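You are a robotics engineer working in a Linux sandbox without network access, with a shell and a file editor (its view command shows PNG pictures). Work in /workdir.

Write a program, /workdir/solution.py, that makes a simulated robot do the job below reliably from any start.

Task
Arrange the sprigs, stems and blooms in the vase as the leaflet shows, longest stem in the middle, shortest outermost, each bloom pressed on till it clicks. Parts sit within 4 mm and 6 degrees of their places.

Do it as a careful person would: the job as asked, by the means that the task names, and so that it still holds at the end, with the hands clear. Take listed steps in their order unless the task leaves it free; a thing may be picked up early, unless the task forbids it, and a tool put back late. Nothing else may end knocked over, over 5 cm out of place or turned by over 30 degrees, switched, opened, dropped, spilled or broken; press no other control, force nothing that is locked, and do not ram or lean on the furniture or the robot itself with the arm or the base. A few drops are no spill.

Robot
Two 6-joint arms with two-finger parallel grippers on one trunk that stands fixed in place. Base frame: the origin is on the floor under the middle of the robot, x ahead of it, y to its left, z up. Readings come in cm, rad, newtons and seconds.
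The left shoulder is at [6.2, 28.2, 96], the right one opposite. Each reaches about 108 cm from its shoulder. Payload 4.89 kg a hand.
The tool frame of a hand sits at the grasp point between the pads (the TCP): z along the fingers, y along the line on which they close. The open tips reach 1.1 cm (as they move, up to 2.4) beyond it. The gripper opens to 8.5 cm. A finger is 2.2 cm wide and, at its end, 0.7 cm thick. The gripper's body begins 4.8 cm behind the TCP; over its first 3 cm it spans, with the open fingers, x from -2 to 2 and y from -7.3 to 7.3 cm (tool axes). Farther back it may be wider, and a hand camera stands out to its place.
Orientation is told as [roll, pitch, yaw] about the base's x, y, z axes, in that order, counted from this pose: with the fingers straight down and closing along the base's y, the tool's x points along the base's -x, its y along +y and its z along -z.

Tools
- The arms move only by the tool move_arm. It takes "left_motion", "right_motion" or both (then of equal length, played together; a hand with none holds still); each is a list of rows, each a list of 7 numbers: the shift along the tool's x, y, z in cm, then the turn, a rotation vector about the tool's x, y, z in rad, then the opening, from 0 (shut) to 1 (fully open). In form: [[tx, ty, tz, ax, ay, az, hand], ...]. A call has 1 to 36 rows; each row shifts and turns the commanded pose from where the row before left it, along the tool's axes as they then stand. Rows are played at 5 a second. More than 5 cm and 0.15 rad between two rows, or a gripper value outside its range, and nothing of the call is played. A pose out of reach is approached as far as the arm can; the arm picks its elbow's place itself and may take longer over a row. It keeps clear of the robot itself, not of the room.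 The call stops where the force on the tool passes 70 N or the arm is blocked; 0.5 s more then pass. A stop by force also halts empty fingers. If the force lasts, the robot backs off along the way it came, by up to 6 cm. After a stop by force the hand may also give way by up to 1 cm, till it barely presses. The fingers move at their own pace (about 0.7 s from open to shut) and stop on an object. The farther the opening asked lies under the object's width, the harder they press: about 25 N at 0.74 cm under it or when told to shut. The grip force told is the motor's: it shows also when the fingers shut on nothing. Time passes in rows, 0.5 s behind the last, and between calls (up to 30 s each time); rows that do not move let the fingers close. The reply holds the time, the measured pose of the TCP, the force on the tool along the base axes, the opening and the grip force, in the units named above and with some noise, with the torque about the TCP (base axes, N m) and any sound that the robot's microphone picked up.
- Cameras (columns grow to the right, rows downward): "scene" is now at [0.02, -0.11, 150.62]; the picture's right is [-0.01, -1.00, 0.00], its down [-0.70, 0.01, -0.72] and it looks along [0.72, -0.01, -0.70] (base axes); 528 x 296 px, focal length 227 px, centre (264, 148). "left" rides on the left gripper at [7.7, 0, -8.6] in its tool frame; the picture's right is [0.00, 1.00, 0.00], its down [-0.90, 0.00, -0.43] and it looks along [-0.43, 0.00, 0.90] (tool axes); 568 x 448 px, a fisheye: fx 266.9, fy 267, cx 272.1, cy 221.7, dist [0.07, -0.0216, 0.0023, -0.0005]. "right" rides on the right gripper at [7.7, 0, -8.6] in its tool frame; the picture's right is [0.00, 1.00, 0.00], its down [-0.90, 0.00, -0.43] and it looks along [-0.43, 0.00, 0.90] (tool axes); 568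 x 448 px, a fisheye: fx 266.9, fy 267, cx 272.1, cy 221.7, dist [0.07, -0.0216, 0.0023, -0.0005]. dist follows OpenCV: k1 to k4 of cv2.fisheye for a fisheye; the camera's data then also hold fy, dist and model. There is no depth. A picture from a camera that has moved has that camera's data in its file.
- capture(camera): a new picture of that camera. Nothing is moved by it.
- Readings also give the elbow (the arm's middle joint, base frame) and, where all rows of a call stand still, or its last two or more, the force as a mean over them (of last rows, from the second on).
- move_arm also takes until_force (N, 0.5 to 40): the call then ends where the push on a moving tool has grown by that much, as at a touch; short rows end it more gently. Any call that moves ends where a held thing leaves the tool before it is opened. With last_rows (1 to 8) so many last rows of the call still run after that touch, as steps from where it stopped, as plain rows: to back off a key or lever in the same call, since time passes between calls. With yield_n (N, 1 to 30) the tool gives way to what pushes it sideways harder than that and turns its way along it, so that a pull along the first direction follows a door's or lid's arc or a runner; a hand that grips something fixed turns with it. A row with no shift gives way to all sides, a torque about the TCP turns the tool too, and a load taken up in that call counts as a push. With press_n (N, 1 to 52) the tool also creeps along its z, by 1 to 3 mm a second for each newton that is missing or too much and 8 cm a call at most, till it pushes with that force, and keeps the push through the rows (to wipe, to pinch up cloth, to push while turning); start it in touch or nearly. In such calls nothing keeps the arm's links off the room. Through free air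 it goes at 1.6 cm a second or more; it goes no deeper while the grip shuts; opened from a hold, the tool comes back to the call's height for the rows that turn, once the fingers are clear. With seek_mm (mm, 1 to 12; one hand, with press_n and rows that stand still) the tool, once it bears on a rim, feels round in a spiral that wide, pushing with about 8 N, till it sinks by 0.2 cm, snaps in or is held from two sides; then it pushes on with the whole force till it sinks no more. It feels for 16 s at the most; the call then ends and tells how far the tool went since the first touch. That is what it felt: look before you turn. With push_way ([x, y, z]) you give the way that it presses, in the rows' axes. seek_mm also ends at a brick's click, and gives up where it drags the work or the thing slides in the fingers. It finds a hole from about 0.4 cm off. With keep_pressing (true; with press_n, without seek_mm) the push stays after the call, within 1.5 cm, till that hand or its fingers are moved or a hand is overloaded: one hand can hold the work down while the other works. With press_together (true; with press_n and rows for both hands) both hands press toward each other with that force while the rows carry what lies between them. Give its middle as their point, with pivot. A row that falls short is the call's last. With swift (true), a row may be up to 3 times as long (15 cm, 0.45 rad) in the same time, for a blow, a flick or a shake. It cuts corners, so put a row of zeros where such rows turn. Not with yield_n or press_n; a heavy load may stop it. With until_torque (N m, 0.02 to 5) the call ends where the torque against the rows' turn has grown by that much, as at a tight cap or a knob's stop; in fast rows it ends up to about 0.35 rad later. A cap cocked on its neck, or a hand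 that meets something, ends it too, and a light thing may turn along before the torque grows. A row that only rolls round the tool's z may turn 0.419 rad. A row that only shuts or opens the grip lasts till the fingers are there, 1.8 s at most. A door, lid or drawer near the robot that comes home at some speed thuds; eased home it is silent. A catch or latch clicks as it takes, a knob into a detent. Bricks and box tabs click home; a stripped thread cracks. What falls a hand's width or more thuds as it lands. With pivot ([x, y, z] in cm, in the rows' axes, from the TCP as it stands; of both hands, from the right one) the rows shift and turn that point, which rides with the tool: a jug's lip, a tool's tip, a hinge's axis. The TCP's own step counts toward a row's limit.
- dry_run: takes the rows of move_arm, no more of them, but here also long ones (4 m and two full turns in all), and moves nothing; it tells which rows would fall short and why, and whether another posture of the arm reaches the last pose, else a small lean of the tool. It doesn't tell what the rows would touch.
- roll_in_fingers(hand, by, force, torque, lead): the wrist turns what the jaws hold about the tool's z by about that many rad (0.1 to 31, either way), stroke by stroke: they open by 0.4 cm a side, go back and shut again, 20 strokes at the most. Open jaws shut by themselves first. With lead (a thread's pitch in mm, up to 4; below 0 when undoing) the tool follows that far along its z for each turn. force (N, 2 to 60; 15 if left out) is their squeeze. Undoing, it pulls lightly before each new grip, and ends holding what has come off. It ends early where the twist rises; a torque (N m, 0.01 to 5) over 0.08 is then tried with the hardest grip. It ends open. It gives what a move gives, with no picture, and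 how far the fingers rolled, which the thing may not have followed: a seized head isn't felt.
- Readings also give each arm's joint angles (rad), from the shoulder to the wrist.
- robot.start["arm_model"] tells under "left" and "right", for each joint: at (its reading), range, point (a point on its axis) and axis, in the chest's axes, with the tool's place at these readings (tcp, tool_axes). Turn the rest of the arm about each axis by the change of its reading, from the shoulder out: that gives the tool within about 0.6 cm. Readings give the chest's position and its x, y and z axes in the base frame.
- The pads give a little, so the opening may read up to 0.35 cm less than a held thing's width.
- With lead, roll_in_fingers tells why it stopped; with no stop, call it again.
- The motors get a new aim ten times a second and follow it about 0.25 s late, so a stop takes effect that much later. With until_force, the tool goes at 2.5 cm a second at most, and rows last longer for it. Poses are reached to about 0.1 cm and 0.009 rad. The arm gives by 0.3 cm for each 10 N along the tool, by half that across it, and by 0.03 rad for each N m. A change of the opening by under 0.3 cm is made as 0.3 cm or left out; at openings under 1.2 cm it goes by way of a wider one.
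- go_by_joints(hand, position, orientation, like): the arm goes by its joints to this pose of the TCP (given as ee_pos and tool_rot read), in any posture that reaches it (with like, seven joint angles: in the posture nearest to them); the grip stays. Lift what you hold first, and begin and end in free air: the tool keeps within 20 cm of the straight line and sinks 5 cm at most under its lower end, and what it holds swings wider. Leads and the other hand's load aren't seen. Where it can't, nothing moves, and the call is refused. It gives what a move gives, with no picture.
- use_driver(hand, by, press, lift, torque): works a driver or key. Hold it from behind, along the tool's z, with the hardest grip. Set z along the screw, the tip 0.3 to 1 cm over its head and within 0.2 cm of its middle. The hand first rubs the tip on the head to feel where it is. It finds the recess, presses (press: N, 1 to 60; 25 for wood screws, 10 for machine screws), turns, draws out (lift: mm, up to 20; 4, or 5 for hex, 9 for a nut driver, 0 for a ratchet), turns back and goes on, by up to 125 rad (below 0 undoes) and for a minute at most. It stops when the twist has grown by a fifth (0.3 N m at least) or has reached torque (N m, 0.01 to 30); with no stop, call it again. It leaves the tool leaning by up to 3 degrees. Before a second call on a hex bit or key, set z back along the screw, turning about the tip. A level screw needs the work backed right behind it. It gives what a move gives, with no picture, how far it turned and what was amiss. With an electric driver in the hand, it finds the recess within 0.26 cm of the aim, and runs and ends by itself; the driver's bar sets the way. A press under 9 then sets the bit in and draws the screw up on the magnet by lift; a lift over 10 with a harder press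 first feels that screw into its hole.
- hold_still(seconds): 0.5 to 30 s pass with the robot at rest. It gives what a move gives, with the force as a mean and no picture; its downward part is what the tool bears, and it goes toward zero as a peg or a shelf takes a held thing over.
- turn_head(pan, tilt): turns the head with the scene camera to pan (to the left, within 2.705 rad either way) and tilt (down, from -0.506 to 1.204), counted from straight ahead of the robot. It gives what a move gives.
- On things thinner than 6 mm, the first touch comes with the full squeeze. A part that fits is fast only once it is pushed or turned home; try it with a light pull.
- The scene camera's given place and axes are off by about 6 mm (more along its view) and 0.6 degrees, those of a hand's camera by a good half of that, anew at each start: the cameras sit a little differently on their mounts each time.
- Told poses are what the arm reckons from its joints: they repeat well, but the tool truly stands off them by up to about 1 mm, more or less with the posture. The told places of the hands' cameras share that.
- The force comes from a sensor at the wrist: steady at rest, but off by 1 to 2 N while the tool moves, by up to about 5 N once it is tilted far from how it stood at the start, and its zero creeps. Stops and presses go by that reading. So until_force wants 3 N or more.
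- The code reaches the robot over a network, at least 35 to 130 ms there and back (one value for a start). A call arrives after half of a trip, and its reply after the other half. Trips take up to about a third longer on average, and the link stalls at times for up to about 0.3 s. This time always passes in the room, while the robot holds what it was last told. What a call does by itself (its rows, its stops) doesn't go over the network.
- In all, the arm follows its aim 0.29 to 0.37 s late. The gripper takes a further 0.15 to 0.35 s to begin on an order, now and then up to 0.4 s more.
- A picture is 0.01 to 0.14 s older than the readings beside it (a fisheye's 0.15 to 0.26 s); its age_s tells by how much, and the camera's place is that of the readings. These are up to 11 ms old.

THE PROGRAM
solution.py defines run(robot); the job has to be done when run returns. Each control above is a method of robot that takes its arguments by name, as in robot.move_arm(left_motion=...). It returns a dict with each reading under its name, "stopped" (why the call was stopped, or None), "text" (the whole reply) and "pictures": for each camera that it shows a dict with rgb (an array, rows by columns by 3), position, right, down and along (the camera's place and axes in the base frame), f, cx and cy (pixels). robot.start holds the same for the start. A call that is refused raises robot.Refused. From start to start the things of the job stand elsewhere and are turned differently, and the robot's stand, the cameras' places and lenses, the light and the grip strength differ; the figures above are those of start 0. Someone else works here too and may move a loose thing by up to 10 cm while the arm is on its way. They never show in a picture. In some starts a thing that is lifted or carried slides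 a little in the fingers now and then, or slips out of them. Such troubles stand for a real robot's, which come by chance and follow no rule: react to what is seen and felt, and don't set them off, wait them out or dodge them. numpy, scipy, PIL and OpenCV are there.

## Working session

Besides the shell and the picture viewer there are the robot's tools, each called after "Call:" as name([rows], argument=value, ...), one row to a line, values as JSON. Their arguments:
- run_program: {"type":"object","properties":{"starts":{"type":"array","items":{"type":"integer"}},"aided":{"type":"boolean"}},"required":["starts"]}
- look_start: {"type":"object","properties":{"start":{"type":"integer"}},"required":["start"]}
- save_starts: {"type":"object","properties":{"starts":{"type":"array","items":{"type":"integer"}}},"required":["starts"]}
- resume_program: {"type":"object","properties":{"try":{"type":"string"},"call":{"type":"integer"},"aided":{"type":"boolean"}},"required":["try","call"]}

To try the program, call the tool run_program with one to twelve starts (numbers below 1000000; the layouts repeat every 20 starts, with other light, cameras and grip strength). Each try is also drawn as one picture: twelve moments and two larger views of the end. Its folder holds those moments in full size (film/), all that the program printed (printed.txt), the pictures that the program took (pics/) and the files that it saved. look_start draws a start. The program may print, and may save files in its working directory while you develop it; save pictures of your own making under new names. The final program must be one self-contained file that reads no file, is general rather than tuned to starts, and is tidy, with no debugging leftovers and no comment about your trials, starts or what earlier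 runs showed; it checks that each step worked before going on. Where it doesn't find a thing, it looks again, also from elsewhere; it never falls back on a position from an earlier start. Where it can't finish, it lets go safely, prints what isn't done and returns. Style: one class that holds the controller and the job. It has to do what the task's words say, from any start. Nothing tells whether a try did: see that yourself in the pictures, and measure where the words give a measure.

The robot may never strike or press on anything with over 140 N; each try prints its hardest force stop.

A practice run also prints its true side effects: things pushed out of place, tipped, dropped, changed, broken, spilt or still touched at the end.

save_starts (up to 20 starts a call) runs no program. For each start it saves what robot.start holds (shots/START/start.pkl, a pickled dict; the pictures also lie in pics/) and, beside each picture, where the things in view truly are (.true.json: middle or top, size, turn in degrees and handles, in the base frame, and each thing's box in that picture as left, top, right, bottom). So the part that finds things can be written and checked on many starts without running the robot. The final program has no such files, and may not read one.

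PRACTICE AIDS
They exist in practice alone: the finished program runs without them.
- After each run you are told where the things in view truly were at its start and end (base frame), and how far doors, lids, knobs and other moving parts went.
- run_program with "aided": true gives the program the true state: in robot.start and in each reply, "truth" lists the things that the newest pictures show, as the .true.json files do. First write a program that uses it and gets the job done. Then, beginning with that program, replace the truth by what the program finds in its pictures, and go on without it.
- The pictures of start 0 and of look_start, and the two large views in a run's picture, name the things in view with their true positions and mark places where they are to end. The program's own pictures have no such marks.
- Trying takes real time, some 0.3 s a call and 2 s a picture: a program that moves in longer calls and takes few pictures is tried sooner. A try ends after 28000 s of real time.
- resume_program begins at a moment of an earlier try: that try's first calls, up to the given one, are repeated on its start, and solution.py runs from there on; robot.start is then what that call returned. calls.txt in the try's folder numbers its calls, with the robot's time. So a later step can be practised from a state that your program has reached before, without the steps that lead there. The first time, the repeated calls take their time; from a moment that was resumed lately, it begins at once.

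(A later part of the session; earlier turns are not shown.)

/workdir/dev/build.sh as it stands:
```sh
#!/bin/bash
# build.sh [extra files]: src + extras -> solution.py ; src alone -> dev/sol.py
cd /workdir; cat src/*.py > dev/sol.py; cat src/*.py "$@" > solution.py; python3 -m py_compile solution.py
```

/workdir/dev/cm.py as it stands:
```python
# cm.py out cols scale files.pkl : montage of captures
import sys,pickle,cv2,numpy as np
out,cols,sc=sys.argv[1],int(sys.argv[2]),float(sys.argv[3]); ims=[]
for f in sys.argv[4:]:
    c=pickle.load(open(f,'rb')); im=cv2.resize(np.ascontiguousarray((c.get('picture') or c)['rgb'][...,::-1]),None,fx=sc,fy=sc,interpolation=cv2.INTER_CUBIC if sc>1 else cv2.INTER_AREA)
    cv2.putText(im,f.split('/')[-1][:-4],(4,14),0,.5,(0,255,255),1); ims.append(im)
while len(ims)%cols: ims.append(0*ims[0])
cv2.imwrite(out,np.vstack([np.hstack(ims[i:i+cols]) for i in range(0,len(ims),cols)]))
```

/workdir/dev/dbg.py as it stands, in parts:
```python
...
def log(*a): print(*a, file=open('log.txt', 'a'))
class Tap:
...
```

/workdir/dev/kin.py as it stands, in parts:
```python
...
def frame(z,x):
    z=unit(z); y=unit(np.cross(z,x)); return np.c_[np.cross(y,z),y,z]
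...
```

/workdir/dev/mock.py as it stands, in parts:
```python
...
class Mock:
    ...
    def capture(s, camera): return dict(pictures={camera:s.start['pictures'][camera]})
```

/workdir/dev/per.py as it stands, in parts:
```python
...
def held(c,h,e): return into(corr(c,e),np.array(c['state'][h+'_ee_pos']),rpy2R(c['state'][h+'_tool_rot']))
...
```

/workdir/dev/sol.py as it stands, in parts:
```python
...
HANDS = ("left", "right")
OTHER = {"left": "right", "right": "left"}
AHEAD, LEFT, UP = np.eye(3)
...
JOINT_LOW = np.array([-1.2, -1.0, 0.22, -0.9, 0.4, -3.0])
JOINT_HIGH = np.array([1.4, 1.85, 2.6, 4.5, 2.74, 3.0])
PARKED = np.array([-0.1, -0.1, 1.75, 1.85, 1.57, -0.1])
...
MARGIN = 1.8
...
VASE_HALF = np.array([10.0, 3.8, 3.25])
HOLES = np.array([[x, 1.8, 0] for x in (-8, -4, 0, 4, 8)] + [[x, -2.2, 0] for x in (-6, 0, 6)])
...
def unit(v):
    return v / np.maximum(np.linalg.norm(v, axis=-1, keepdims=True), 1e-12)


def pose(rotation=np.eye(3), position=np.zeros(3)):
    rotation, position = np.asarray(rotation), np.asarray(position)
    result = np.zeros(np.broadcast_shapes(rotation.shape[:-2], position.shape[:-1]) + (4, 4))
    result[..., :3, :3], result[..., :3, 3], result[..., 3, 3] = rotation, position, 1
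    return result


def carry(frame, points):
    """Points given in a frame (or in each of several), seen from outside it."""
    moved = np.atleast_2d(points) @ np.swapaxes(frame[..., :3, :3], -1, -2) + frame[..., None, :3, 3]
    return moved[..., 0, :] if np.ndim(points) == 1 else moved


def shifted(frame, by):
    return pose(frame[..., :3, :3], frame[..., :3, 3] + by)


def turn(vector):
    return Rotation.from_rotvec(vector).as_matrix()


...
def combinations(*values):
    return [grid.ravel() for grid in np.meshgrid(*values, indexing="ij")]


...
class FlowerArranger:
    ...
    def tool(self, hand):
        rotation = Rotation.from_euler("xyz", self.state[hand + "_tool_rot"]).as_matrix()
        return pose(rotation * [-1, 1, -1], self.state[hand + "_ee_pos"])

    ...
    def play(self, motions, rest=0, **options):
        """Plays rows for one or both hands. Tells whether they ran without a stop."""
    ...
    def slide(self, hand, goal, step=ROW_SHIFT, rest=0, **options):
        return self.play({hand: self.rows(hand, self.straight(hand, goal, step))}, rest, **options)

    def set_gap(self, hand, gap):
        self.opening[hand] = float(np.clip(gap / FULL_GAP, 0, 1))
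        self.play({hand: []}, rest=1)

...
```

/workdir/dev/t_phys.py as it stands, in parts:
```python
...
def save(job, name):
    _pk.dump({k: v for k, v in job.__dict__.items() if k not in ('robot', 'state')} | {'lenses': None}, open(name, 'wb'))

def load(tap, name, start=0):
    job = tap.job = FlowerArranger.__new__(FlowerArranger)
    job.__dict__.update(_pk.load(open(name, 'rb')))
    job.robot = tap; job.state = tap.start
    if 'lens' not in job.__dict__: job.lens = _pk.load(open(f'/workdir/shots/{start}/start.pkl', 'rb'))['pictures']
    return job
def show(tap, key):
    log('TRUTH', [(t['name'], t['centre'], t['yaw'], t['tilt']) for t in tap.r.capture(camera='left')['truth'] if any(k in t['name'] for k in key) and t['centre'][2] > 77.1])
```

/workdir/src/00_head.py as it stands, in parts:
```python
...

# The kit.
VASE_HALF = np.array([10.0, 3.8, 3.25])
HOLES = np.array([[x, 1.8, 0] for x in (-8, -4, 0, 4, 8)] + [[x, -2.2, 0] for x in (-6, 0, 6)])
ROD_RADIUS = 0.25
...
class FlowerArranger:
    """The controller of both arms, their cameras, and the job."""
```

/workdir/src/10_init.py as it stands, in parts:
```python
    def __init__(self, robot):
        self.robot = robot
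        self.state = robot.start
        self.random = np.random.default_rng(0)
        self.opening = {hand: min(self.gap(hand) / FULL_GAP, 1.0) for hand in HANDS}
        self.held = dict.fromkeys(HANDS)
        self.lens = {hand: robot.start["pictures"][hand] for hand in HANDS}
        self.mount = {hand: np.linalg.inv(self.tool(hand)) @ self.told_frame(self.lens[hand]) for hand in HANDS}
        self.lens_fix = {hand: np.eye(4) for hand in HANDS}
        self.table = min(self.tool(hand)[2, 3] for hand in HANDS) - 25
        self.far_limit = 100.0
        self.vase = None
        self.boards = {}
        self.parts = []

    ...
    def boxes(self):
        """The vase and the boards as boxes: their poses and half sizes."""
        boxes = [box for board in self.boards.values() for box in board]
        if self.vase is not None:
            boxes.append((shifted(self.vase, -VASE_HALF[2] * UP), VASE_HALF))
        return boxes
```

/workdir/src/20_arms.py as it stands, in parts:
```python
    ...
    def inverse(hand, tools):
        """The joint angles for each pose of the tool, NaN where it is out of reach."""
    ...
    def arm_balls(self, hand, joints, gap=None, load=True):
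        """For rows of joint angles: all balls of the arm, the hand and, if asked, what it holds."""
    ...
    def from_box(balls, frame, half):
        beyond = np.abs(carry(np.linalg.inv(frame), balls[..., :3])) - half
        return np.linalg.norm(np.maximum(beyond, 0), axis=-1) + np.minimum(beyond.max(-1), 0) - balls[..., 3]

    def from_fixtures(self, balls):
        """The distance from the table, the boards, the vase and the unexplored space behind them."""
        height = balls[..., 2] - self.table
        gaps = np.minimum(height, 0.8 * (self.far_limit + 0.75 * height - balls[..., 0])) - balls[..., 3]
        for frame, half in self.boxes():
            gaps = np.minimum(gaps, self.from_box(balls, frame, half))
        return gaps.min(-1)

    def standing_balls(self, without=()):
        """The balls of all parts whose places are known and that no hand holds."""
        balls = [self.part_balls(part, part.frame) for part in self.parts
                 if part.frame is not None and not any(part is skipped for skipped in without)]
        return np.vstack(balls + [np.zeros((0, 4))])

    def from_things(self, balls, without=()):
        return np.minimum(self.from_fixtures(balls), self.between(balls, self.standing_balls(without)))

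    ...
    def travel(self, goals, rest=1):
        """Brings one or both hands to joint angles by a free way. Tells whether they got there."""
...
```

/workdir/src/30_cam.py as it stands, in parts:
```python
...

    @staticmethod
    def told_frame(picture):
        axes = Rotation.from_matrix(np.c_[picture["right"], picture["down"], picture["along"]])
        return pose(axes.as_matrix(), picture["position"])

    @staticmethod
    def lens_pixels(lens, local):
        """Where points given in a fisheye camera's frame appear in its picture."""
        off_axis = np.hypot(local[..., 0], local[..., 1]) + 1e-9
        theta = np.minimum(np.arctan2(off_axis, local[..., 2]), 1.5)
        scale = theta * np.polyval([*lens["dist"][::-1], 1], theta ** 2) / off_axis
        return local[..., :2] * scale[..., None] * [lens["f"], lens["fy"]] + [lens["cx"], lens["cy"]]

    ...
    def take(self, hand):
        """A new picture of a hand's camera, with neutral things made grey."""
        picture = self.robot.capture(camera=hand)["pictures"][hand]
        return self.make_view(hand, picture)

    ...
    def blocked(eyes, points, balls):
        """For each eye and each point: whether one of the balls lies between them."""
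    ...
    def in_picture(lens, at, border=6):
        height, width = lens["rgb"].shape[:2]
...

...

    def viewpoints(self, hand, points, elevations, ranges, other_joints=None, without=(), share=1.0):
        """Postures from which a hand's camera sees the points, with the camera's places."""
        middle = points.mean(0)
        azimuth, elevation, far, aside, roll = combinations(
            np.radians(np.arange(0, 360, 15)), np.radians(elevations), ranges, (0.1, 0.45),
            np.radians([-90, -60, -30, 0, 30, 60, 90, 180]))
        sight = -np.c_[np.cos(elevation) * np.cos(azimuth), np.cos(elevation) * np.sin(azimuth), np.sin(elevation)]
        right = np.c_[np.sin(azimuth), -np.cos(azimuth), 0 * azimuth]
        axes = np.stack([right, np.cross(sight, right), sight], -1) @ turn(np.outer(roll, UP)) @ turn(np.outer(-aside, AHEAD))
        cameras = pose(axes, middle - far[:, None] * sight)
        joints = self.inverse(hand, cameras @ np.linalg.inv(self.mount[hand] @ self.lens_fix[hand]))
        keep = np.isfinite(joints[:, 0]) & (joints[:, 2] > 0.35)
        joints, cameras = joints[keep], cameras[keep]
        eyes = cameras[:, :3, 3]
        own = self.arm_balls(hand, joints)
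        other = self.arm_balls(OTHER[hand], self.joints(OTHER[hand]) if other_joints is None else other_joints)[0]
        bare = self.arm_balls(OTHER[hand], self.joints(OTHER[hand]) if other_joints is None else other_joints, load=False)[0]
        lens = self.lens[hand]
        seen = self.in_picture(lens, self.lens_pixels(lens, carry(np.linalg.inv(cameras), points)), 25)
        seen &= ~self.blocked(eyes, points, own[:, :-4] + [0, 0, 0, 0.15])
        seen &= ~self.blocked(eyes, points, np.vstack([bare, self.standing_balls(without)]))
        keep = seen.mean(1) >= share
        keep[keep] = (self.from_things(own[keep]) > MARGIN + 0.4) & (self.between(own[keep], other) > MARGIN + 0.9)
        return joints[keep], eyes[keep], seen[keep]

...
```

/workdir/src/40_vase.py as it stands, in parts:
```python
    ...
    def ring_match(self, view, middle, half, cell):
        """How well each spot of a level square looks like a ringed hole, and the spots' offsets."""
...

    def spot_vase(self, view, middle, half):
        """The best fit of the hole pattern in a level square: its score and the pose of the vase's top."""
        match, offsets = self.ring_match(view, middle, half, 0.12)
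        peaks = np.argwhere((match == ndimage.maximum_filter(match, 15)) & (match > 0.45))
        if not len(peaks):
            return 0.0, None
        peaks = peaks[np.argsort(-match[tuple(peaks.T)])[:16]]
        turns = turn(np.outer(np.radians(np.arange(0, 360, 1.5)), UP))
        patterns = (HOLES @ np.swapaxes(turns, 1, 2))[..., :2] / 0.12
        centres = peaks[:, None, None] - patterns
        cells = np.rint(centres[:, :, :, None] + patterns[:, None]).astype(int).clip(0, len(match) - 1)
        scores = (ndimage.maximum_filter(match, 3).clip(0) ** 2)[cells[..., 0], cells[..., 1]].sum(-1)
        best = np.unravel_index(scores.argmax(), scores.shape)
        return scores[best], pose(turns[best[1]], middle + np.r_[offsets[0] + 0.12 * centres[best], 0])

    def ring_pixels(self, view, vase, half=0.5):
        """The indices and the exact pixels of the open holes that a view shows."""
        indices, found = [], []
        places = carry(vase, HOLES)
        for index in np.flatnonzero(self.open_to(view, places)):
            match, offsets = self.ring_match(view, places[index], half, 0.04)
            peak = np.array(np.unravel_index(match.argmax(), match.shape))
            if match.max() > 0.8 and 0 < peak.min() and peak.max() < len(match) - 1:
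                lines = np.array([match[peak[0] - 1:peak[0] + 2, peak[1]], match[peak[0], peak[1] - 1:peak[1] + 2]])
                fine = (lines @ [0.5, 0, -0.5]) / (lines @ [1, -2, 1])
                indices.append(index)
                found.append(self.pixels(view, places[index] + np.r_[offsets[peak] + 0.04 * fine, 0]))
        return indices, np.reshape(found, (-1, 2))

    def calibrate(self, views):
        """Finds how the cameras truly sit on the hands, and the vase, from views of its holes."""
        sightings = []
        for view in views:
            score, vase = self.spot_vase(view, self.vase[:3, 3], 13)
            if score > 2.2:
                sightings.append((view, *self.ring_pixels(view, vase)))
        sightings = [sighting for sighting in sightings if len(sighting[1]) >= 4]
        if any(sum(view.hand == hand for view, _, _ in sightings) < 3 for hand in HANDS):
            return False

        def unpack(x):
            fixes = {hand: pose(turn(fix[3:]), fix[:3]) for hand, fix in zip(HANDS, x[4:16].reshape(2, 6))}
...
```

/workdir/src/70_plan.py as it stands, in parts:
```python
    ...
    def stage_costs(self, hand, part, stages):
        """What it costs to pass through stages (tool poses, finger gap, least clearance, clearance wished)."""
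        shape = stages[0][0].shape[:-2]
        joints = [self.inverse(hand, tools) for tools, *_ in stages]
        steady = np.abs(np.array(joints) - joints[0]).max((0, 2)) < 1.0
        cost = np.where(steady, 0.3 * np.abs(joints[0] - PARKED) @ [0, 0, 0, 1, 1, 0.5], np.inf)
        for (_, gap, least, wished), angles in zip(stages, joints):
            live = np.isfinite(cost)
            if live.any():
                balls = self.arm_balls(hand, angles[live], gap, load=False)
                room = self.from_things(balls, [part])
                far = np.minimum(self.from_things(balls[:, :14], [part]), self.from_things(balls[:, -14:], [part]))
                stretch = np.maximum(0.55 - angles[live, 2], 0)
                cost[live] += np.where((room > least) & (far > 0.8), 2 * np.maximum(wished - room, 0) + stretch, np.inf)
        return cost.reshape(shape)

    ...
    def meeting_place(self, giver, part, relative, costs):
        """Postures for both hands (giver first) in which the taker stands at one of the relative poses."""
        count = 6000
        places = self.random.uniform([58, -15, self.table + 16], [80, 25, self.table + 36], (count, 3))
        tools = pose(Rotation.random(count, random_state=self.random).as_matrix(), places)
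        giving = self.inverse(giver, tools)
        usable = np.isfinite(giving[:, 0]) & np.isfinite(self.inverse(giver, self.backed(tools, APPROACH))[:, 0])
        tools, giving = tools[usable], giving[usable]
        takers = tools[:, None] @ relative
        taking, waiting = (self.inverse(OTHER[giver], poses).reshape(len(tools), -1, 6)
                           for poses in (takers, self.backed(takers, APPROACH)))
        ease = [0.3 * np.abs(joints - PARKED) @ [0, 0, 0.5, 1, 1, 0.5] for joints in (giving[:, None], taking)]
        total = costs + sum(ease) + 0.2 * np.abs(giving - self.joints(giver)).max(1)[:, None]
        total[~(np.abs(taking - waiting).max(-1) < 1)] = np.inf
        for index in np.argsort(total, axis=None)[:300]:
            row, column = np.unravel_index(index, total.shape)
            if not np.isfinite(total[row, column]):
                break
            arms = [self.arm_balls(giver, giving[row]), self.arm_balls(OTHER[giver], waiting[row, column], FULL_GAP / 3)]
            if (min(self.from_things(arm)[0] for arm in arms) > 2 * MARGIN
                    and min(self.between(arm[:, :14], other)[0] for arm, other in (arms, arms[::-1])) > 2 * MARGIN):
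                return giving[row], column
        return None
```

Call:
resume_program(try="011_start0", call=115, aided=true)

```text
start 0: the program ran to its end; ended at 261 s after 27 calls; force stops 0; side effects: none; picture: runs/013_start0/film.png
truly, at the start (base frame, cm): blue and white vase middle [69.3, 3.6, 77.2], turned -105.0 degrees; short flower stem middle [83.2, 29.0, 76.4], turned -97.0 degrees; medium flower stem middle [84.8, 42.4, 76.4], turned -97.0 degrees; long flower stem middle [83.7, 33.5, 76.4], turned -97.0 degrees; medium flower stem middle [82.7, 24.5, 76.4], turned -97.0 degrees; short flower stem middle [84.3, 37.9, 76.4], turned -97.0 degrees; leaf sprig middle [89.3, -11.7, 75.2], turned 142.0 degrees; leaf sprig middle [80.1, -18.2, 75.6], turned -145.0 degrees; leaf sprig middle [85.5, -31.4, 80.3], turned -130.0 degrees; pink bloom middle [77.8, -30.8, 76.8], turned 124.0 degrees; yellow bloom middle [65.7, -13.7, 75.9], turned -6.0 degrees; orange bloom middle [72.0, -9.0, 76.6], turned 27.0 degrees; purple bloom middle [70.0, -31.5, 76.8], turned -180.0 degrees; red bloom middle [68.7, -22.6, 76.8], turned 4.0 degrees; stem board middle [83.7, 33.5, 75.2], turned -97.0 degrees; bloom board middle [77.5, -23.5, 75.5], turned -90.0 degrees
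truly, at the end (base frame, cm): blue and white vase middle [69.3, 3.6, 77.2], turned -105.0 degrees; short flower stem middle [71.2, 3.2, 82.1], turned -150.0 degrees; long flower stem middle [83.7, 33.5, 76.4], turned -97.0 degrees; medium flower stem middle [82.7, 24.5, 76.4], turned -97.0 degrees; leaf sprig middle [89.3, -11.7, 75.2], turned 142.0 degrees; leaf sprig middle [80.1, -18.2, 75.6], turned -145.0 degrees; leaf sprig middle [85.5, -31.4, 80.3], turned -130.0 degrees; pink bloom middle [71.5, 3.4, 88.9], turned 155.0 degrees; yellow bloom middle [65.7, -13.7, 75.9], turned -6.0 degrees; orange bloom middle [72.0, -9.0, 76.6], turned 28.0 degrees; purple bloom middle [70.0, -31.5, 76.8], turned 180.0 degrees; red bloom middle [74.1, -23.2, 76.5], turned 18.0 degrees; bloom board middle [77.5, -23.5, 75.5], turned -90.0 degrees; stem board middle [83.7, 33.5, 75.2], turned -97.0 degrees; flower leaflet middle [108.3, 0.8, 87.3], turned -92.0 degrees
```

```bash
cd /workdir/runs/013_start0; sed 's/_motion//' log.txt | cut -c1-530;  python3 /workdir/dev/cm.py /tmp/a.png 3 1 c*.pkl
```

```text
1 move t 232.4 {'right': 8} | r [71.1, 3.08, 90.53] [-0.004, 0.0, 0.525] F[-0.4, 0.4, -0.3] gap 4.8 24.8  
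2 move t 234.8 {'right': 8} | r [71.17, 3.23, 90.18] [0.0, -0.004, 0.525] F[-0.8, 1.0, 10.6] gap 4.8 24.9  
3 move t 236.1 {'right': 3} | r [71.15, 3.21, 90.18] [-0.002, -0.005, 0.525] F[-0.9, 1.0, 12.3] gap 4.8 24.5  
   foot [71.18  3.24 87.06]
4 move t 237.4 {'right': 3} | r [71.17, 3.15, 90.15] [-0.002, -0.007, 0.525] F[-0.4, 0.8, 14.0] gap 4.8 24.7  
   foot [71.21  3.19 87.03]
5 move t 238.8 {'right': 3} | r [71.18, 3.18, 90.1] [0.0, -0.007, 0.525] F[-1.1, 0.9, 16.7] gap 4.8 25.2  ['heard: snap']
   foot [71.21  3.22 86.98]
6 move t 240.1 {'right': 3} | r [71.18, 3.19, 90.1] [0.0, -0.009, 0.525] F[-1.0, 0.9, 17.9] gap 4.8 24.9  
   foot [71.22  3.23 86.98]
7 move t 241.4 {'right': 3} | r [71.21, 3.21, 90.07] [0.0, -0.01, 0.525] F[-0.8, 0.9, 20.5] gap 4.8 24.6  
   foot [71.25  3.26 86.95]
8 move t 242.8 {'right': 3} | r [71.26, 3.22, 90.01] [-0.004, -0.012, 0.525] F[-0.3, 0.7, 22.7] gap 4.8 25.3  
   foot [71.31  3.26 86.89]
9 move t 244.1 {'right': 3} | r [71.26, 3.22, 89.92] [-0.004, -0.012, 0.525] F[-0.1, 0.6, 22.9] gap 4.8 24.8  
   foot [71.31  3.26 86.8 ]
10 move t 245.4 {'right': 3} | r [71.32, 3.22, 89.69] [-0.004, -0.012, 0.525] F[-0.1, 0.5, 22.7] gap 4.8 24.9  
   foot [71.37  3.26 86.57]
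11 move t 246.7 {'right': 3} | r [71.31, 3.23, 89.56] [-0.004, -0.012, 0.525] F[0.3, 0.7, 22.3] gap 4.8 24.3  
   foot [71.36  3.27 86.44]
12 capture left
TRUTH [('short flower stem', [71.2, 3.1, 82.1], -150.0, 2), ('pink bloom', [71.3, 3.2, 88.8], 155.0, 2)]
13 move t 248.3 {'right': 3} | r [71.26, 3.2, 89.57] [-0.004, -0.011, 0.525] F[0.4, 0.3, 17.5] gap 4.8 24.6  
14 move t 249.6 {'right': 3} | r [71.18, 3.15, 89.57] [-0.004, -0.009, 0.526] F[0.6, 0.5, 11.7] gap 4.8 24.5  
15 move t 250.9 {'right': 3} | r [71.14, 3.14, 89.58] [-0.005, -0.009, 0.526] F[-0.1, 0.9, 6.5] gap 4.8 24.5  
16 move t 252.2 {'right': 3} | r [71.16, 3.14, 89.6] [-0.004, -0.007, 0.526] F[-0.4, 0.5, 2.0] gap 4.8 24.1  
17 move t 253.6 {'right': 3} | r [71.09, 3.14, 89.75] [-0.005, -0.007, 0.526] F[0.0, 0.5, -0.5] gap 4.8 24.1  
18 move t 254.9 {'right': 3} | r [71.11, 3.16, 90.06] [-0.005, -0.005, 0.525] F[-0.6, 0.0, -1.0] gap 4.8 24.0  
TRUTH [('short flower stem', [71.0, 3.1, 82.6], -150.0, 1), ('pink bloom', [71.1, 3.1, 89.3], 155.0, 1)]
19 capture left
20 move t 257.0 {'right': 11, 'until_force': 3} | r [71.12, 3.14, 89.62] [-0.005, -0.005, 0.525] F[-0.5, 0.4, 0.6] gap 4.8 23.9 stopped in row 7 (right hand): the force on the tool changed by as much as was asked; the commanded pose now lies on the row's line, as far along as the tool got 
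TRUTH [('short flower stem', [71.0, 3.1, 82.1], -150.0, 1), ('pink bloom', [71.2, 3.1, 88.9], 155.0, 1)]
21 move t 258.4 {'right': 1} | r [71.12, 3.14, 89.62] [-0.005, -0.005, 0.525] F[-0.4, 0.2, -0.6] gap 6.04 0.2  
22 move t 260.9 {'right': 9} | r [71.09, 3.15, 93.57] [-0.005, -0.005, 0.525] F[0.0, 0.1, -0.7] gap 6.04 0.0  
TRUTH [('short flower stem', [71.2, 3.2, 82.1], -150.0, 3), ('pink bloom', [71.5, 3.4, 88.9], 155.0, 3)]
23 capture left
```

```bash
cd /workdir; sed -n 132,136p runs/013_start0/calls.txt; cat > dev/t1.py <<'EOF'

def run(robot):
    tap = Tap(robot); job = load(tap, '/workdir/runs/009_start0/job.pkl')
    bloom = job.held['right']
    T = job.tool('right')
    for d in ([-.12, 0, 0], [-.22, 0, 0], [-.12, .12, 0], [-.12, -.12, 0], [-.03, 0, 0], [-.3, 0, 0]):
        log('offset', d)
        job.slide('right', shifted(T, np.array(d)), .3, rest=2)
        job.slide('right', shifted(T, np.array(d) - .5 * UP), .15, rest=2)
        show(tap, ['stem', 'bloom'])
        job.set_gap('right', 5.8)
        job.play({'right': []}, rest=8)
        show(tap, ['stem', 'bloom'])
        job.set_gap('right', 0)
        job.slide('right', shifted(job.tool('right'), .5 * UP), .3)
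EOF
dev/build.sh dev/dbg.py dev/t_phys.py dev/t1.py
```

```text
132 252.2 s move_arm
133 253.6 s move_arm
134 254.9 s move_arm
135 255.0 s capture
136 255.0 s capture
```

Call:
resume_program(try="013_start0", call=134, aided=true)

```text
start 0: the program ran to its end; ended at 317 s after 48 calls; force stops 0; side effects: sl bloom0 is still touched; picture: runs/014_start0/film.png
truly, at the start (base frame, cm): blue and white vase middle [69.3, 3.6, 77.2], turned -105.0 degrees; short flower stem middle [83.2, 29.0, 76.4], turned -97.0 degrees; medium flower stem middle [84.8, 42.4, 76.4], turned -97.0 degrees; long flower stem middle [83.7, 33.5, 76.4], turned -97.0 degrees; medium flower stem middle [82.7, 24.5, 76.4], turned -97.0 degrees; short flower stem middle [84.3, 37.9, 76.4], turned -97.0 degrees; leaf sprig middle [89.3, -11.7, 75.2], turned 142.0 degrees; leaf sprig middle [80.1, -18.2, 75.6], turned -145.0 degrees; leaf sprig middle [85.5, -31.4, 80.3], turned -130.0 degrees; pink bloom middle [77.8, -30.8, 76.8], turned 124.0 degrees; yellow bloom middle [65.7, -13.7, 75.9], turned -6.0 degrees; orange bloom middle [72.0, -9.0, 76.6], turned 27.0 degrees; purple bloom middle [70.0, -31.5, 76.8], turned -180.0 degrees; red bloom middle [68.7, -22.6, 76.8], turned 4.0 degrees; stem board middle [83.7, 33.5, 75.2], turned -97.0 degrees; bloom board middle [77.5, -23.5, 75.5], turned -90.0 degrees
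truly, at the end (base frame, cm): blue and white vase middle [69.3, 3.6, 77.2], turned -105.0 degrees; short flower stem middle [70.9, 3.1, 82.6], turned -142.0 degrees; long flower stem middle [83.7, 33.5, 76.4], turned -97.0 degrees; medium flower stem middle [82.7, 24.5, 76.4], turned -97.0 degrees; leaf sprig middle [89.3, -11.7, 75.2], turned 142.0 degrees; leaf sprig middle [80.1, -18.2, 75.6], turned -145.0 degrees; leaf sprig middle [85.5, -31.4, 80.3], turned -130.0 degrees; pink bloom middle [70.6, 2.9, 89.3], turned 164.0 degrees; yellow bloom middle [65.7, -13.7, 75.9], turned -6.0 degrees; orange bloom middle [72.0, -9.0, 76.6], turned 29.0 degrees; purple bloom middle [70.0, -31.5, 76.8], turned 180.0 degrees; red bloom middle [74.1, -23.2, 76.5], turned 18.0 degrees; bloom board middle [77.5, -23.5, 75.5], turned -90.0 degrees; stem board middle [83.7, 33.5, 75.2], turned -97.0 degrees; flower leaflet middle [108.3, 0.8, 87.3], turned -92.0 degrees
```

```bash
cd /workdir/runs/014_start0; sed 's/_motion//' log.txt | cut -c1-160 | grep -v "gap 5"
```

```text
offset [-0.12, 0, 0]
1 move t 256.2 {'right': 3} | r [70.97, 3.12, 90.07] [-0.005, -0.003, 0.525] F[0.5, 0.0, -0.6] gap 4.8 24.3  
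2 move t 258.2 {'right': 6} | r [71.06, 3.14, 89.62] [-0.003, -0.002, 0.525] F[0.0, -0.1, 1.2] gap 4.8 24.3  
TRUTH [('short flower stem', [71.0, 3.1, 82.1], -150.0, 1), ('pink bloom', [71.1, 3.1, 88.9], 155.0, 1)]
TRUTH [('short flower stem', [71.2, 3.1, 82.1], -150.0, 2), ('pink bloom', [71.4, 3.0, 88.9], 156.0, 2)]
5 move t 264.0 {'right': 1} | r [71.04, 3.12, 89.54] [-0.002, -0.002, 0.525] F[-0.1, 0.5, -0.4] gap 4.8 24.9  
6 move t 265.1 {'right': 2} | r [71.04, 3.14, 90.02] [-0.002, -0.002, 0.525] F[-0.3, 0.3, -0.8] gap 4.8 24.9  
offset [-0.22, 0, 0]
7 move t 266.4 {'right': 3} | r [70.84, 3.12, 90.12] [-0.009, -0.01, 0.526] F[0.6, -0.3, -0.6] gap 4.8 24.7  
8 move t 268.4 {'right': 6} | r [70.89, 3.13, 89.56] [-0.007, -0.005, 0.525] F[0.2, -0.4, 0.2] gap 4.8 24.2  
TRUTH [('short flower stem', [71.0, 3.2, 82.1], -150.0, 1), ('pink bloom', [71.1, 3.2, 88.9], 156.0, 1)]
TRUTH [('short flower stem', [71.2, 3.2, 82.1], -150.0, 2), ('pink bloom', [71.4, 3.2, 88.9], 156.0, 2)]
11 move t 274.4 {'right': 1} | r [70.88, 3.13, 89.58] [-0.007, -0.005, 0.525] F[-0.3, 0.2, 0.0] gap 4.8 25.0  
12 move t 275.5 {'right': 2} | r [70.87, 3.16, 90.04] [-0.007, -0.005, 0.525] F[-0.3, 0.5, -0.7] gap 4.8 25.1  
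offset [-0.12, 0.12, 0]
13 move t 276.8 {'right': 3} | r [70.95, 3.18, 90.06] [-0.002, -0.005, 0.525] F[-0.9, -0.6, -0.7] gap 4.8 24.7  
14 move t 278.8 {'right': 6} | r [71.05, 3.32, 89.63] [-0.005, -0.002, 0.526] F[-0.3, -1.7, 0.0] gap 4.8 24.9  
TRUTH [('short flower stem', [71.2, 3.3, 82.2], -150.0, 3), ('pink bloom', [71.5, 3.6, 89.0], 156.0, 3)]
TRUTH [('short flower stem', [71.0, 3.1, 82.1], -145.0, 0), ('pink bloom', [71.0, 3.1, 88.9], 161.0, 0)]
17 move t 284.8 {'right': 1} | r [71.05, 3.32, 89.64] [-0.005, -0.003, 0.526] F[-0.5, 0.2, 2.4] gap 4.72 24.7  
18 move t 285.9 {'right': 2} | r [71.02, 3.32, 90.06] [-0.005, -0.002, 0.526] F[-0.5, 0.1, -0.8] gap 4.72 24.4  
offset [-0.12, -0.12, 0]
19 move t 287.4 {'right': 4} | r [71.02, 3.03, 90.12] [0.001, -0.005, 0.525] F[0.0, 1.2, -0.4] gap 4.72 24.2  
20 move t 289.4 {'right': 6} | r [70.95, 3.04, 89.6] [-0.004, -0.009, 0.525] F[-1.1, 1.6, 2.2] gap 4.72 24.5  
TRUTH [('short flower stem', [71.0, 3.0, 82.1], -145.0, 1), ('pink bloom', [70.9, 2.9, 88.9], 161.0, 2)]
TRUTH [('short flower stem', [70.9, 3.1, 82.1], -144.0, 3), ('pink bloom', [70.6, 3.0, 88.9], 161.0, 3)]
23 move t 295.1 {'right': 1} | r [71.0, 2.98, 89.53] [-0.012, -0.004, 0.525] F[-0.3, -0.1, -0.3] gap 4.72 24.9  
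24 move t 296.3 {'right': 2} | r [71.02, 3.0, 90.02] [-0.012, -0.004, 0.525] F[-0.2, 0.2, -0.7] gap 4.72 25.1  
offset [-0.03, 0, 0]
25 move t 297.6 {'right': 3} | r [71.0, 3.09, 90.1] [-0.007, -0.007, 0.526] F[-0.4, -0.5, -0.9] gap 4.68 24.8  
26 move t 299.5 {'right': 6} | r [71.08, 3.13, 89.58] [-0.005, -0.007, 0.525] F[-0.5, -0.5, 0.0] gap 4.68 24.7  
TRUTH [('short flower stem', [70.9, 3.1, 82.2], -143.0, 1), ('pink bloom', [70.9, 3.0, 89.0], 162.0, 2)]
TRUTH [('short flower stem', [70.9, 3.1, 82.2], -143.0, 2), ('pink bloom', [70.8, 2.9, 88.9], 163.0, 2)]
29 move t 305.6 {'right': 1} | r [71.08, 3.12, 89.6] [0.002, -0.011, 0.525] F[-0.7, 0.3, -0.4] gap 4.68 24.9  
30 move t 306.7 {'right': 2} | r [71.08, 3.12, 90.0] [0.002, -0.011, 0.525] F[-0.1, 0.3, -0.7] gap 4.68 24.7  
offset [-0.3, 0, 0]
31 move t 308.0 {'right': 3} | r [70.88, 3.16, 90.15] [-0.01, -0.005, 0.525] F[1.3, 0.2, -0.7] gap 4.68 24.5  
32 move t 309.9 {'right': 6} | r [70.84, 3.12, 89.59] [-0.005, -0.005, 0.525] F[1.5, -0.4, 0.3] gap 4.68 24.6  
TRUTH [('short flower stem', [70.9, 3.1, 82.1], -142.0, 3), ('pink bloom', [70.6, 2.9, 88.9], 163.0, 3)]
TRUTH [('short flower stem', [70.9, 3.1, 82.1], -142.0, 3), ('pink bloom', [70.6, 2.9, 88.9], 164.0, 3)]
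35 move t 315.9 {'right': 1} | r [70.76, 3.11, 89.62] [0.0, 0.003, 0.525] F[-0.6, -0.1, -0.1] gap 4.68 24.9  
36 move t 317.1 {'right': 2} | r [70.76, 3.11, 90.05] [0.0, 0.003, 0.525] F[-0.4, -0.3, -0.9] gap 4.68 24.4  
```

```bash
cd /workdir
python3 - <<'EOF'
s=open('src/30_cam.py').read()
a=s.index("    def viewpoints(")
s=s[:a]+'''    def viewpoints(self, hand, points, elevations, ranges, without):
        """Free postures from which a hand's camera faces the points, the camera's places, and the share in sight."""
        azimuth, elevation, far, aside, roll = combinations(
            np.radians(np.arange(0, 360, 15)), np.radians(elevations), ranges, (0.05, 0.4),
            np.radians([-120, -90, -60, -30, 0, 30, 60, 90, 120, 180]))
        sight = -np.c_[np.cos(elevation) * np.cos(azimuth), np.cos(elevation) * np.sin(azimuth), np.sin(elevation)]
        right = np.c_[np.sin(azimuth), -np.cos(azimuth), 0 * azimuth]
        axes = np.stack([right, np.cross(sight, right), sight], -1)
        axes = axes @ turn(np.outer(roll, UP)) @ turn(np.outer(-aside, AHEAD))
        cameras = pose(axes, points.mean(0) - far[:, None] * sight)
        joints = self.inverse(hand, cameras @ np.linalg.inv(self.mount[hand] @ self.lens_fix[hand]))
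        keep = np.all((joints > JOINT_LOW + 0.12) & (joints < JOINT_HIGH - 0.12), axis=1)
        joints, cameras = joints[keep], cameras[keep]
        own, eyes, other = self.arm_balls(hand, joints), cameras[:, :3, 3], OTHER[hand]
        lens = self.lens[hand]
        seen = self.in_picture(lens, self.lens_pixels(lens, carry(np.linalg.inv(cameras), points)), 25)
        seen &= ~self.blocked(eyes, points, own[:, :-4] + [0, 0, 0, 0.15])
        seen &= ~self.blocked(eyes, points, self.arm_balls(other, self.joints(other), load=False)[0])
        seen &= ~self.blocked(eyes, points, self.standing_balls(without))
        if self.vase is not None:
            between = points + np.linspace(0.6, 12, 20)[:, None, None, None] * unit(eyes[:, None] - points)
            seen &= self.from_box(np.insert(between, 3, 0, -1), *self.boxes()[-1]).min(0) > -0.1
        keep = seen.mean(1) >= 0.5
        keep[keep] = np.minimum(self.from_things(own[keep]),
                                self.between(own[keep], self.arm_balls(other, self.joints(other))[0]) - 0.5) > MARGIN + 0.4
        return joints[keep], eyes[keep], seen[keep].mean(1)

    def look(self, hand, points, count, elevations, ranges, axis=None, without=(), apart=0.9):
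        """Pictures of the points from several sides; with an axis, from several sides of that axis."""
        joints, eyes, seen = self.viewpoints(hand, points, elevations, ranges, without)
        sight = unit(eyes - points.mean(0))
        cost = 6 * (1 - seen) + 0.05 * np.linalg.norm(eyes - points.mean(0), axis=1) + self.strain(joints)
        cost += self.random.uniform(0, 0.3, len(cost))
        if axis is not None:
            cost += 2 * (sight @ axis) ** 2
            sight = unit(sight - np.outer(sight @ axis, axis))
        views = []
        for _ in range(count + 4):
            if len(views) == count or not np.isfinite(cost).any():
                break
            best = np.argmin(cost + 0.5 * np.abs(joints - self.joints(hand)).max(1))
            if self.travel({hand: joints[best]}, rest=2):
                views.append(self.take(hand))
                cost += 6 * np.maximum(apart - np.arcsin(np.linalg.norm(np.cross(sight, sight[best]), axis=1).clip(0, 1)), 0)
                cost += np.maximum(1 - np.abs(joints[:, 5] - joints[best, 5]), 0) * (count > 3)
            cost[np.abs(joints - joints[best]).max(1) < 0.3] = np.inf
        return views
'''
open('src/30_cam.py','w').write(s)

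s=open('src/20_arms.py').read()
s=s.replace('''    @staticmethod
    def tip_reach(gap):''','''    @staticmethod
    def strain(joints):
        """How far postures are from an easy one."""
        return np.abs(joints - PARKED) @ [0, 0, 0.1, 0.3, 0.3, 0.15]

    @staticmethod
    def tip_reach(gap):''')
open('src/20_arms.py','w').write(s)

s=open('src/40_vase.py').read()
a=s.index("    def spot_vase("); b=s.index("    def ring_pixels(")
s=s[:a]+'''    def spot_vase(self, view, middle, half, rises=(0.0,)):
        """The best fit of the hole pattern in a level square, or so far above it: its score and the top's pose."""
        match, offsets = self.ring_match(view, middle, half, 0.12)
        peaks = np.argwhere((match == ndimage.maximum_filter(match, 15)) & (match > 0.45))
        peaks = peaks[np.argsort(-match[tuple(peaks.T)])[:16]]
        merit = ndimage.maximum_filter(match, 3).clip(0) ** 2
        turns = turn(np.outer(np.radians(np.arange(0, 360, 1.5)), UP))
        eye, best = view.frame[:3, 3], (0.0, None)
        for rise in rises if len(peaks) else ():
            scale = (eye[2] - middle[2]) / (eye[2] - middle[2] - rise)
            patterns = (HOLES @ np.swapaxes(turns, 1, 2))[..., :2] * scale / 0.12
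            centres = peaks[:, None, None] - patterns
            cells = np.rint(centres[:, :, :, None] + patterns[:, None]).astype(int).clip(0, len(match) - 1)
            scores = merit[cells[..., 0], cells[..., 1]].sum(-1)
            at = np.unravel_index(scores.argmax(), scores.shape)
            if scores[at] > best[0]:
                seeming = middle + np.r_[offsets[0] + 0.12 * centres[at], 0]
                best = scores[at], pose(turns[at[1]], eye + (seeming - eye) / scale)
        return best

'''+s[b:]
s+='''
    def find_vase(self):
        """Looks for the vase from above, and calibrates the cameras on it."""
        top = self.table + 2 * VASE_HALF[2]
        for hand, x, y in (("left", 78, 6), ("right", 74, -8), ("left", 76, 24), ("right", 76, -26), ("left", 90, 4)):
            middle = np.array([x, y, top])
            for view in self.look(hand, middle[None], 1, (70, 85), (30,)):
                score, vase = self.spot_vase(view, middle, 24, np.arange(-8, 8, 0.4))
                if score < 4.2:
                    continue
                self.vase, self.table = vase, vase[2, 3] - 2 * VASE_HALF[2]
                views = []
                for side in (hand, OTHER[hand]):
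                    self.park(OTHER[side])
                    views += self.look(side, carry(vase, HOLES), 4, (50, 65, 80), (17, 23), apart=0.7)
                if self.calibrate(views):
                    return views
                self.vase, self.table = None, top - 2 * VASE_HALF[2]
            self.park(hand)
        return None
'''
s=s.replace("score, vase = self.spot_vase(view, self.vase[:3, 3], 13)","score, vase = self.spot_vase(view, self.vase[:3, 3], 13, np.arange(-1.5, 1.6, 0.3))")
open('src/40_vase.py','w').write(s)
s=open('src/20_arms.py').read()
s+='''
    def park(self, hand):
        return np.abs(self.joints(hand) - PARKED).max() < 0.45 or self.travel({hand: PARKED})
'''
open('src/20_arms.py','w').write(s)
s=open('src/10_init.py').read()
s=s.replace("for hand in HANDS) - 25","for hand in HANDS) - 32").replace("self.far_limit = 100.0","self.far_limit = 94.0")
open('src/10_init.py','w').write(s)
EOF
python3 - <<'EOF'
import pickle
for s in range(20):
    st=pickle.load(open(f'/workdir/shots/{s}/start.pkl','rb')); print(s,st['left_ee_pos'],st['right_ee_pos'],st['left_tool_rot'])
EOF
```

```text
0 [67.15, 29.66, 107.26] [55.37, -32.88, 108.47] [0.0, 0.0, 0.0]
1 [50.04, 25.22, 109.34] [68.71, -24.58, 100.86] [0.0, 0.002, 0.0]
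2 [64.7, 25.83, 101.86] [62.71, -26.7, 107.97] [0.0, 0.0, 0.0]
3 [61.34, 26.75, 108.32] [53.59, -27.13, 102.22] [0.002, 0.0, 0.004]
4 [57.36, 18.14, 102.17] [59.41, -24.41, 108.52] [0.0, 0.0, -0.002]
5 [54.69, 12.04, 107.36] [56.81, -28.7, 100.51] [0.0, 0.0, -0.002]
6 [53.03, 18.28, 104.79] [53.88, -24.85, 104.87] [0.0, -0.002, 0.0]
7 [53.49, 16.82, 102.18] [63.36, -31.71, 111.36] [0.0, 0.0, 0.0]
8 [58.44, 27.63, 100.8] [50.53, -24.25, 107.94] [0.0, 0.0, -0.002]
9 [54.28, 13.82, 109.97] [67.75, -32.05, 104.35] [0.0, 0.0, -0.002]
10 [59.22, 25.67, 108.42] [56.64, -23.55, 105.06] [0.0, 0.0, 0.0]
11 [66.68, 32.56, 110.04] [59.94, -19.05, 106.53] [0.0, 0.0, -0.001]
12 [56.34, 26.3, 104.82] [58.22, -33.2, 103.62] [0.0, 0.0, 0.0]
13 [52.01, 20.76, 108.5] [62.33, -25.14, 110.72] [0.0, 0.0, -0.002]
14 [61.64, 35.6, 100.7] [65.19, -18.87, 103.41] [0.0, 0.0, -0.002]
15 [67.8, 38.21, 104.78] [50.15, -25.0, 111.24] [0.0, 0.0, -0.001]
16 [63.58, 32.56, 103.84] [70.31, -30.17, 101.99] [0.0, -0.002, 0.0]
17 [39.01, 62.71, 105.61] [51.58, -21.87, 110.73] [0.002, 0.0, 0.0]
18 [37.91, 62.52, 100.71] [66.85, -25.49, 102.07] [0.0, 0.0, 0.002]
19 [59.15, 31.94, 105.7] [52.58, -19.41, 109.52] [0.0, 0.002, 0.0]
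```

```bash
cd /workdir; python3 - <<'EOF'
s=open('src/10_init.py').read()
import re
s=s.replace("self.table = min(self.tool(hand)[2, 3] for hand in HANDS) - 32","self.table = USUAL_TABLE\n        self.unexplored = TALLEST")
open('src/10_init.py','w').write(s)
s=open('src/00_head.py').read()
s=s.replace("# The kit.\n","# The kit.\nUSUAL_TABLE, TALLEST = 75.0, 12.0\n")
open('src/00_head.py','w').write(s)
s=open('src/20_arms.py').read()
s=s.replace("gaps = np.minimum(height, 0.8 *","gaps = np.minimum(height - self.unexplored, 0.8 *")
open('src/20_arms.py','w').write(s)
s=open('src/40_vase.py').read()
s=s.replace("(50, 65, 80), (17, 23), apart=0.7","(50, 65, 80), (19, 24), apart=0.7")
open('src/40_vase.py','w').write(s)
s=open('src/70_plan.py').read()
s=s.replace("0.3 * np.abs(joints[0] - PARKED) @ [0, 0, 0, 1, 1, 0.5]","self.strain(joints[0])")
s=s.replace("""        ease = [0.3 * np.abs(joints - PARKED) @ [0, 0, 0.5, 1, 1, 0.5] for joints in (giving[:, None], taking)]
        total = costs + sum(ease) + 0.2 * np.abs(giving - self.joints(giver)).max(1)[:, None]
""","""        total = costs + self.strain(taking) + (self.strain(giving) + 0.2 * np.abs(giving - self.joints(giver)).max(1))[:, None]
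""")
open('src/70_plan.py','w').write(s)
EOF
cat > dev/t1.py <<'EOF'

def run(robot):
    t0 = _tm.time()
    tap = Tap(robot); job = tap.job = FlowerArranger(tap)
    views = job.find_vase()
    log('VASE', None if views is None else (job.vase[:3, 3], np.degrees(np.arctan2(job.vase[1, 0], job.vase[0, 0]))), tap.n)
    if views is None: print('no vase'); return
    for hand, x, y in (('right', 80, -20), ('left', 85, 38)):
        job.park(OTHER[hand])
        pts = np.array([x, y, job.table]) + np.array([[-9, -10, 0], [9, -10, 0], [9, 10, 0], [-9, 10, 0]])
        log('SURVEY', hand, tap.n)
        job.look(hand, pts, 3, (55, 70, 85), (30,), apart=0.6)
    T = {}
    for c in ('left', 'right', 'scene'):
        for t in tap.r.capture(camera=c)['truth']: T[(t['name'], tuple(t['centre']))] = t
    for t in robot.start['truth']: T[(t['name'], tuple(t['centre']))] = t
    T = list(T.values()); _pk.dump(T, open('truth.pkl', 'wb'))
    save(job, 'job.pkl')
    lf = [t for t in T if 'leaflet' in t['name']]
    log('LEAFLET', tap.n)
    if lf: job.look('left', np.array(lf[0]['centre']) + np.array([[0, -15, 0], [0, 15, 0.]]), 1, (25, 40), (32,), apart=0.6)
    job.park('left')
    job.unexplored = 3
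    for t in T:
        if 'sprig' in t['name'] or 'bloom' in t['name'] and 'board' not in t['name']:
            a = UP if t['tilt'] < 20 else None
            job.parts.append(SimpleNamespace(kind='sprig' if 'sprig' in t['name'] and a is not None else 'bloom', name=t['name'], t=t, frame=pose(np.eye(3), np.array(t['centre']) - (5.4 if 'sprig' in t['name'] and a is not None else 1.9) * UP)))
    sp = sorted((p for p in job.parts if 'sprig' in p.name), key=lambda p: -p.t['tilt'])
    bl = sorted((p for p in job.parts if 'bloom' in p.name), key=lambda p: -p.t['tilt'] + job.random.uniform(0, 1))
    for p in sp[:1] + sp[-1:] + bl[:1]:
        log('CLOSE', p.name, p.t['centre'], tap.n)
        job.look('right', np.array([p.t['centre']]), 2, (35, 50, 65), (16, 21), without=[p])
    print('real', round(_tm.time() - t0))
EOF
dev/build.sh dev/dbg.py dev/t_phys.py dev/t1.py
```

```text
(no output)
```

Call:
run_program(starts=[20,25], aided=true)

```text
start 20: the program ran to its end; ended at 72 s after 50 calls; force stops 0; side effects: none; picture: runs/015_start20/film.png
truly, at the start (base frame, cm): blue and white vase middle [69.3, 3.6, 77.2], turned -105.0 degrees; short flower stem middle [83.2, 29.0, 76.4], turned -97.0 degrees; medium flower stem middle [84.8, 42.4, 76.4], turned -97.0 degrees; long flower stem middle [83.7, 33.4, 76.4], turned -97.0 degrees; medium flower stem middle [82.7, 24.5, 76.4], turned -97.0 degrees; short flower stem middle [84.3, 37.9, 76.4], turned -97.0 degrees; leaf sprig middle [89.3, -11.7, 75.2], turned 142.0 degrees; leaf sprig middle [80.1, -18.2, 75.6], turned -145.0 degrees; leaf sprig middle [85.5, -31.4, 80.3], turned -130.0 degrees; pink bloom middle [77.8, -30.8, 76.8], turned 124.0 degrees; yellow bloom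 middle [65.7, -13.7, 75.9], turned -6.0 degrees; orange bloom middle [72.0, -9.1, 76.6], turned 27.0 degrees; purple bloom middle [70.0, -31.5, 76.8], turned 180.0 degrees; red bloom middle [68.7, -22.6, 76.8], turned 4.0 degrees; stem board middle [83.7, 33.4, 75.2], turned -97.0 degrees; bloom board middle [77.5, -23.5, 75.5], turned -90.0 degrees
truly, at the end (base frame, cm): blue and white vase middle [69.3, 3.6, 77.2], turned -105.0 degrees; short flower stem middle [83.2, 29.0, 76.4], turned -97.0 degrees; long flower stem middle [83.7, 33.4, 76.4], turned -97.0 degrees; medium flower stem middle [82.7, 24.5, 76.4], turned -97.0 degrees; leaf sprig middle [89.3, -11.7, 75.2], turned 142.0 degrees; leaf sprig middle [80.1, -18.2, 75.6], turned -145.0 degrees; leaf sprig middle [85.5, -31.4, 80.3], turned -130.0 degrees; pink bloom middle [77.8, -30.8, 76.8], turned 124.0 degrees; yellow bloom middle [65.7, -13.7, 75.9], turned -6.0 degrees; orange bloom middle [72.0, -9.1, 76.6], turned 27.0 degrees; purple bloom middle [70.0, -31.5, 76.8], turned 180.0 degrees; red bloom middle [68.7, -22.6, 76.8], turned 4.0 degrees; bloom board middle [77.5, -23.5, 75.5], turned -90.0 degrees; flower leaflet middle [108.3, 0.7, 87.3], turned -92.0 degrees
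real 131

start 25: the program ran to its end; ended at 81 s after 48 calls; force stops 0; side effects: none; picture: runs/015_start25/film.png
truly, at the start (base frame, cm): blue and white vase middle [74.3, 1.0, 77.2], turned -165.0 degrees; short flower stem middle [83.9, 29.2, 76.4], turned -102.0 degrees; medium flower stem middle [86.6, 42.4, 76.4], turned -102.0 degrees; long flower stem middle [84.8, 33.6, 76.4], turned -102.0 degrees; medium flower stem middle [83.0, 24.7, 76.4], turned -102.0 degrees; short flower stem middle [85.7, 38.0, 76.4], turned -102.0 degrees; leaf sprig middle [90.5, -12.8, 75.2], turned 94.0 degrees; leaf sprig middle [78.0, -25.5, 75.6], turned 72.0 degrees; leaf sprig middle [85.5, -31.4, 80.3], turned -130.0 degrees; pink bloom middle [77.0, -27.5, 76.8], turned 180.0 degrees; yellow bloom middle [65.3, -14.7, 75.6], turned -143.0 degrees; orange bloom middle [76.3, -13.0, 76.4], turned 30.0 degrees; purple bloom middle [68.5, -36.1, 75.9], turned 126.0 degrees; red bloom middle [68.3, -23.0, 76.4], turned 173.0 degrees; bloom board middle [77.5, -23.5, 75.5], turned -90.0 degrees; stem board middle [84.8, 33.6, 75.2], turned -102.0 degrees
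truly, at the end (base frame, cm): blue and white vase middle [74.3, 1.0, 77.2], turned -165.0 degrees; short flower stem middle [83.9, 29.2, 76.4], turned -102.0 degrees; medium flower stem middle [86.6, 42.4, 76.4], turned -102.0 degrees; long flower stem middle [84.8, 33.6, 76.4], turned -102.0 degrees; medium flower stem middle [83.0, 24.7, 76.4], turned -102.0 degrees; short flower stem middle [85.7, 38.0, 76.4], turned -102.0 degrees; leaf sprig middle [90.5, -12.8, 75.2], turned 94.0 degrees; leaf sprig middle [78.0, -25.5, 75.6], turned 72.0 degrees; leaf sprig middle [85.5, -31.4, 80.3], turned -130.0 degrees; pink bloom middle [77.0, -27.5, 76.8], turned 180.0 degrees; yellow bloom middle [65.3, -14.7, 75.6], turned -143.0 degrees; orange bloom middle [76.3, -13.0, 76.4], turned 30.0 degrees; purple bloom middle [68.5, -36.1, 75.9], turned 126.0 degrees; red bloom middle [68.3, -23.0, 76.4], turned 173.0 degrees; bloom board middle [77.5, -23.5, 75.5], turned -90.0 degrees
real 139
```

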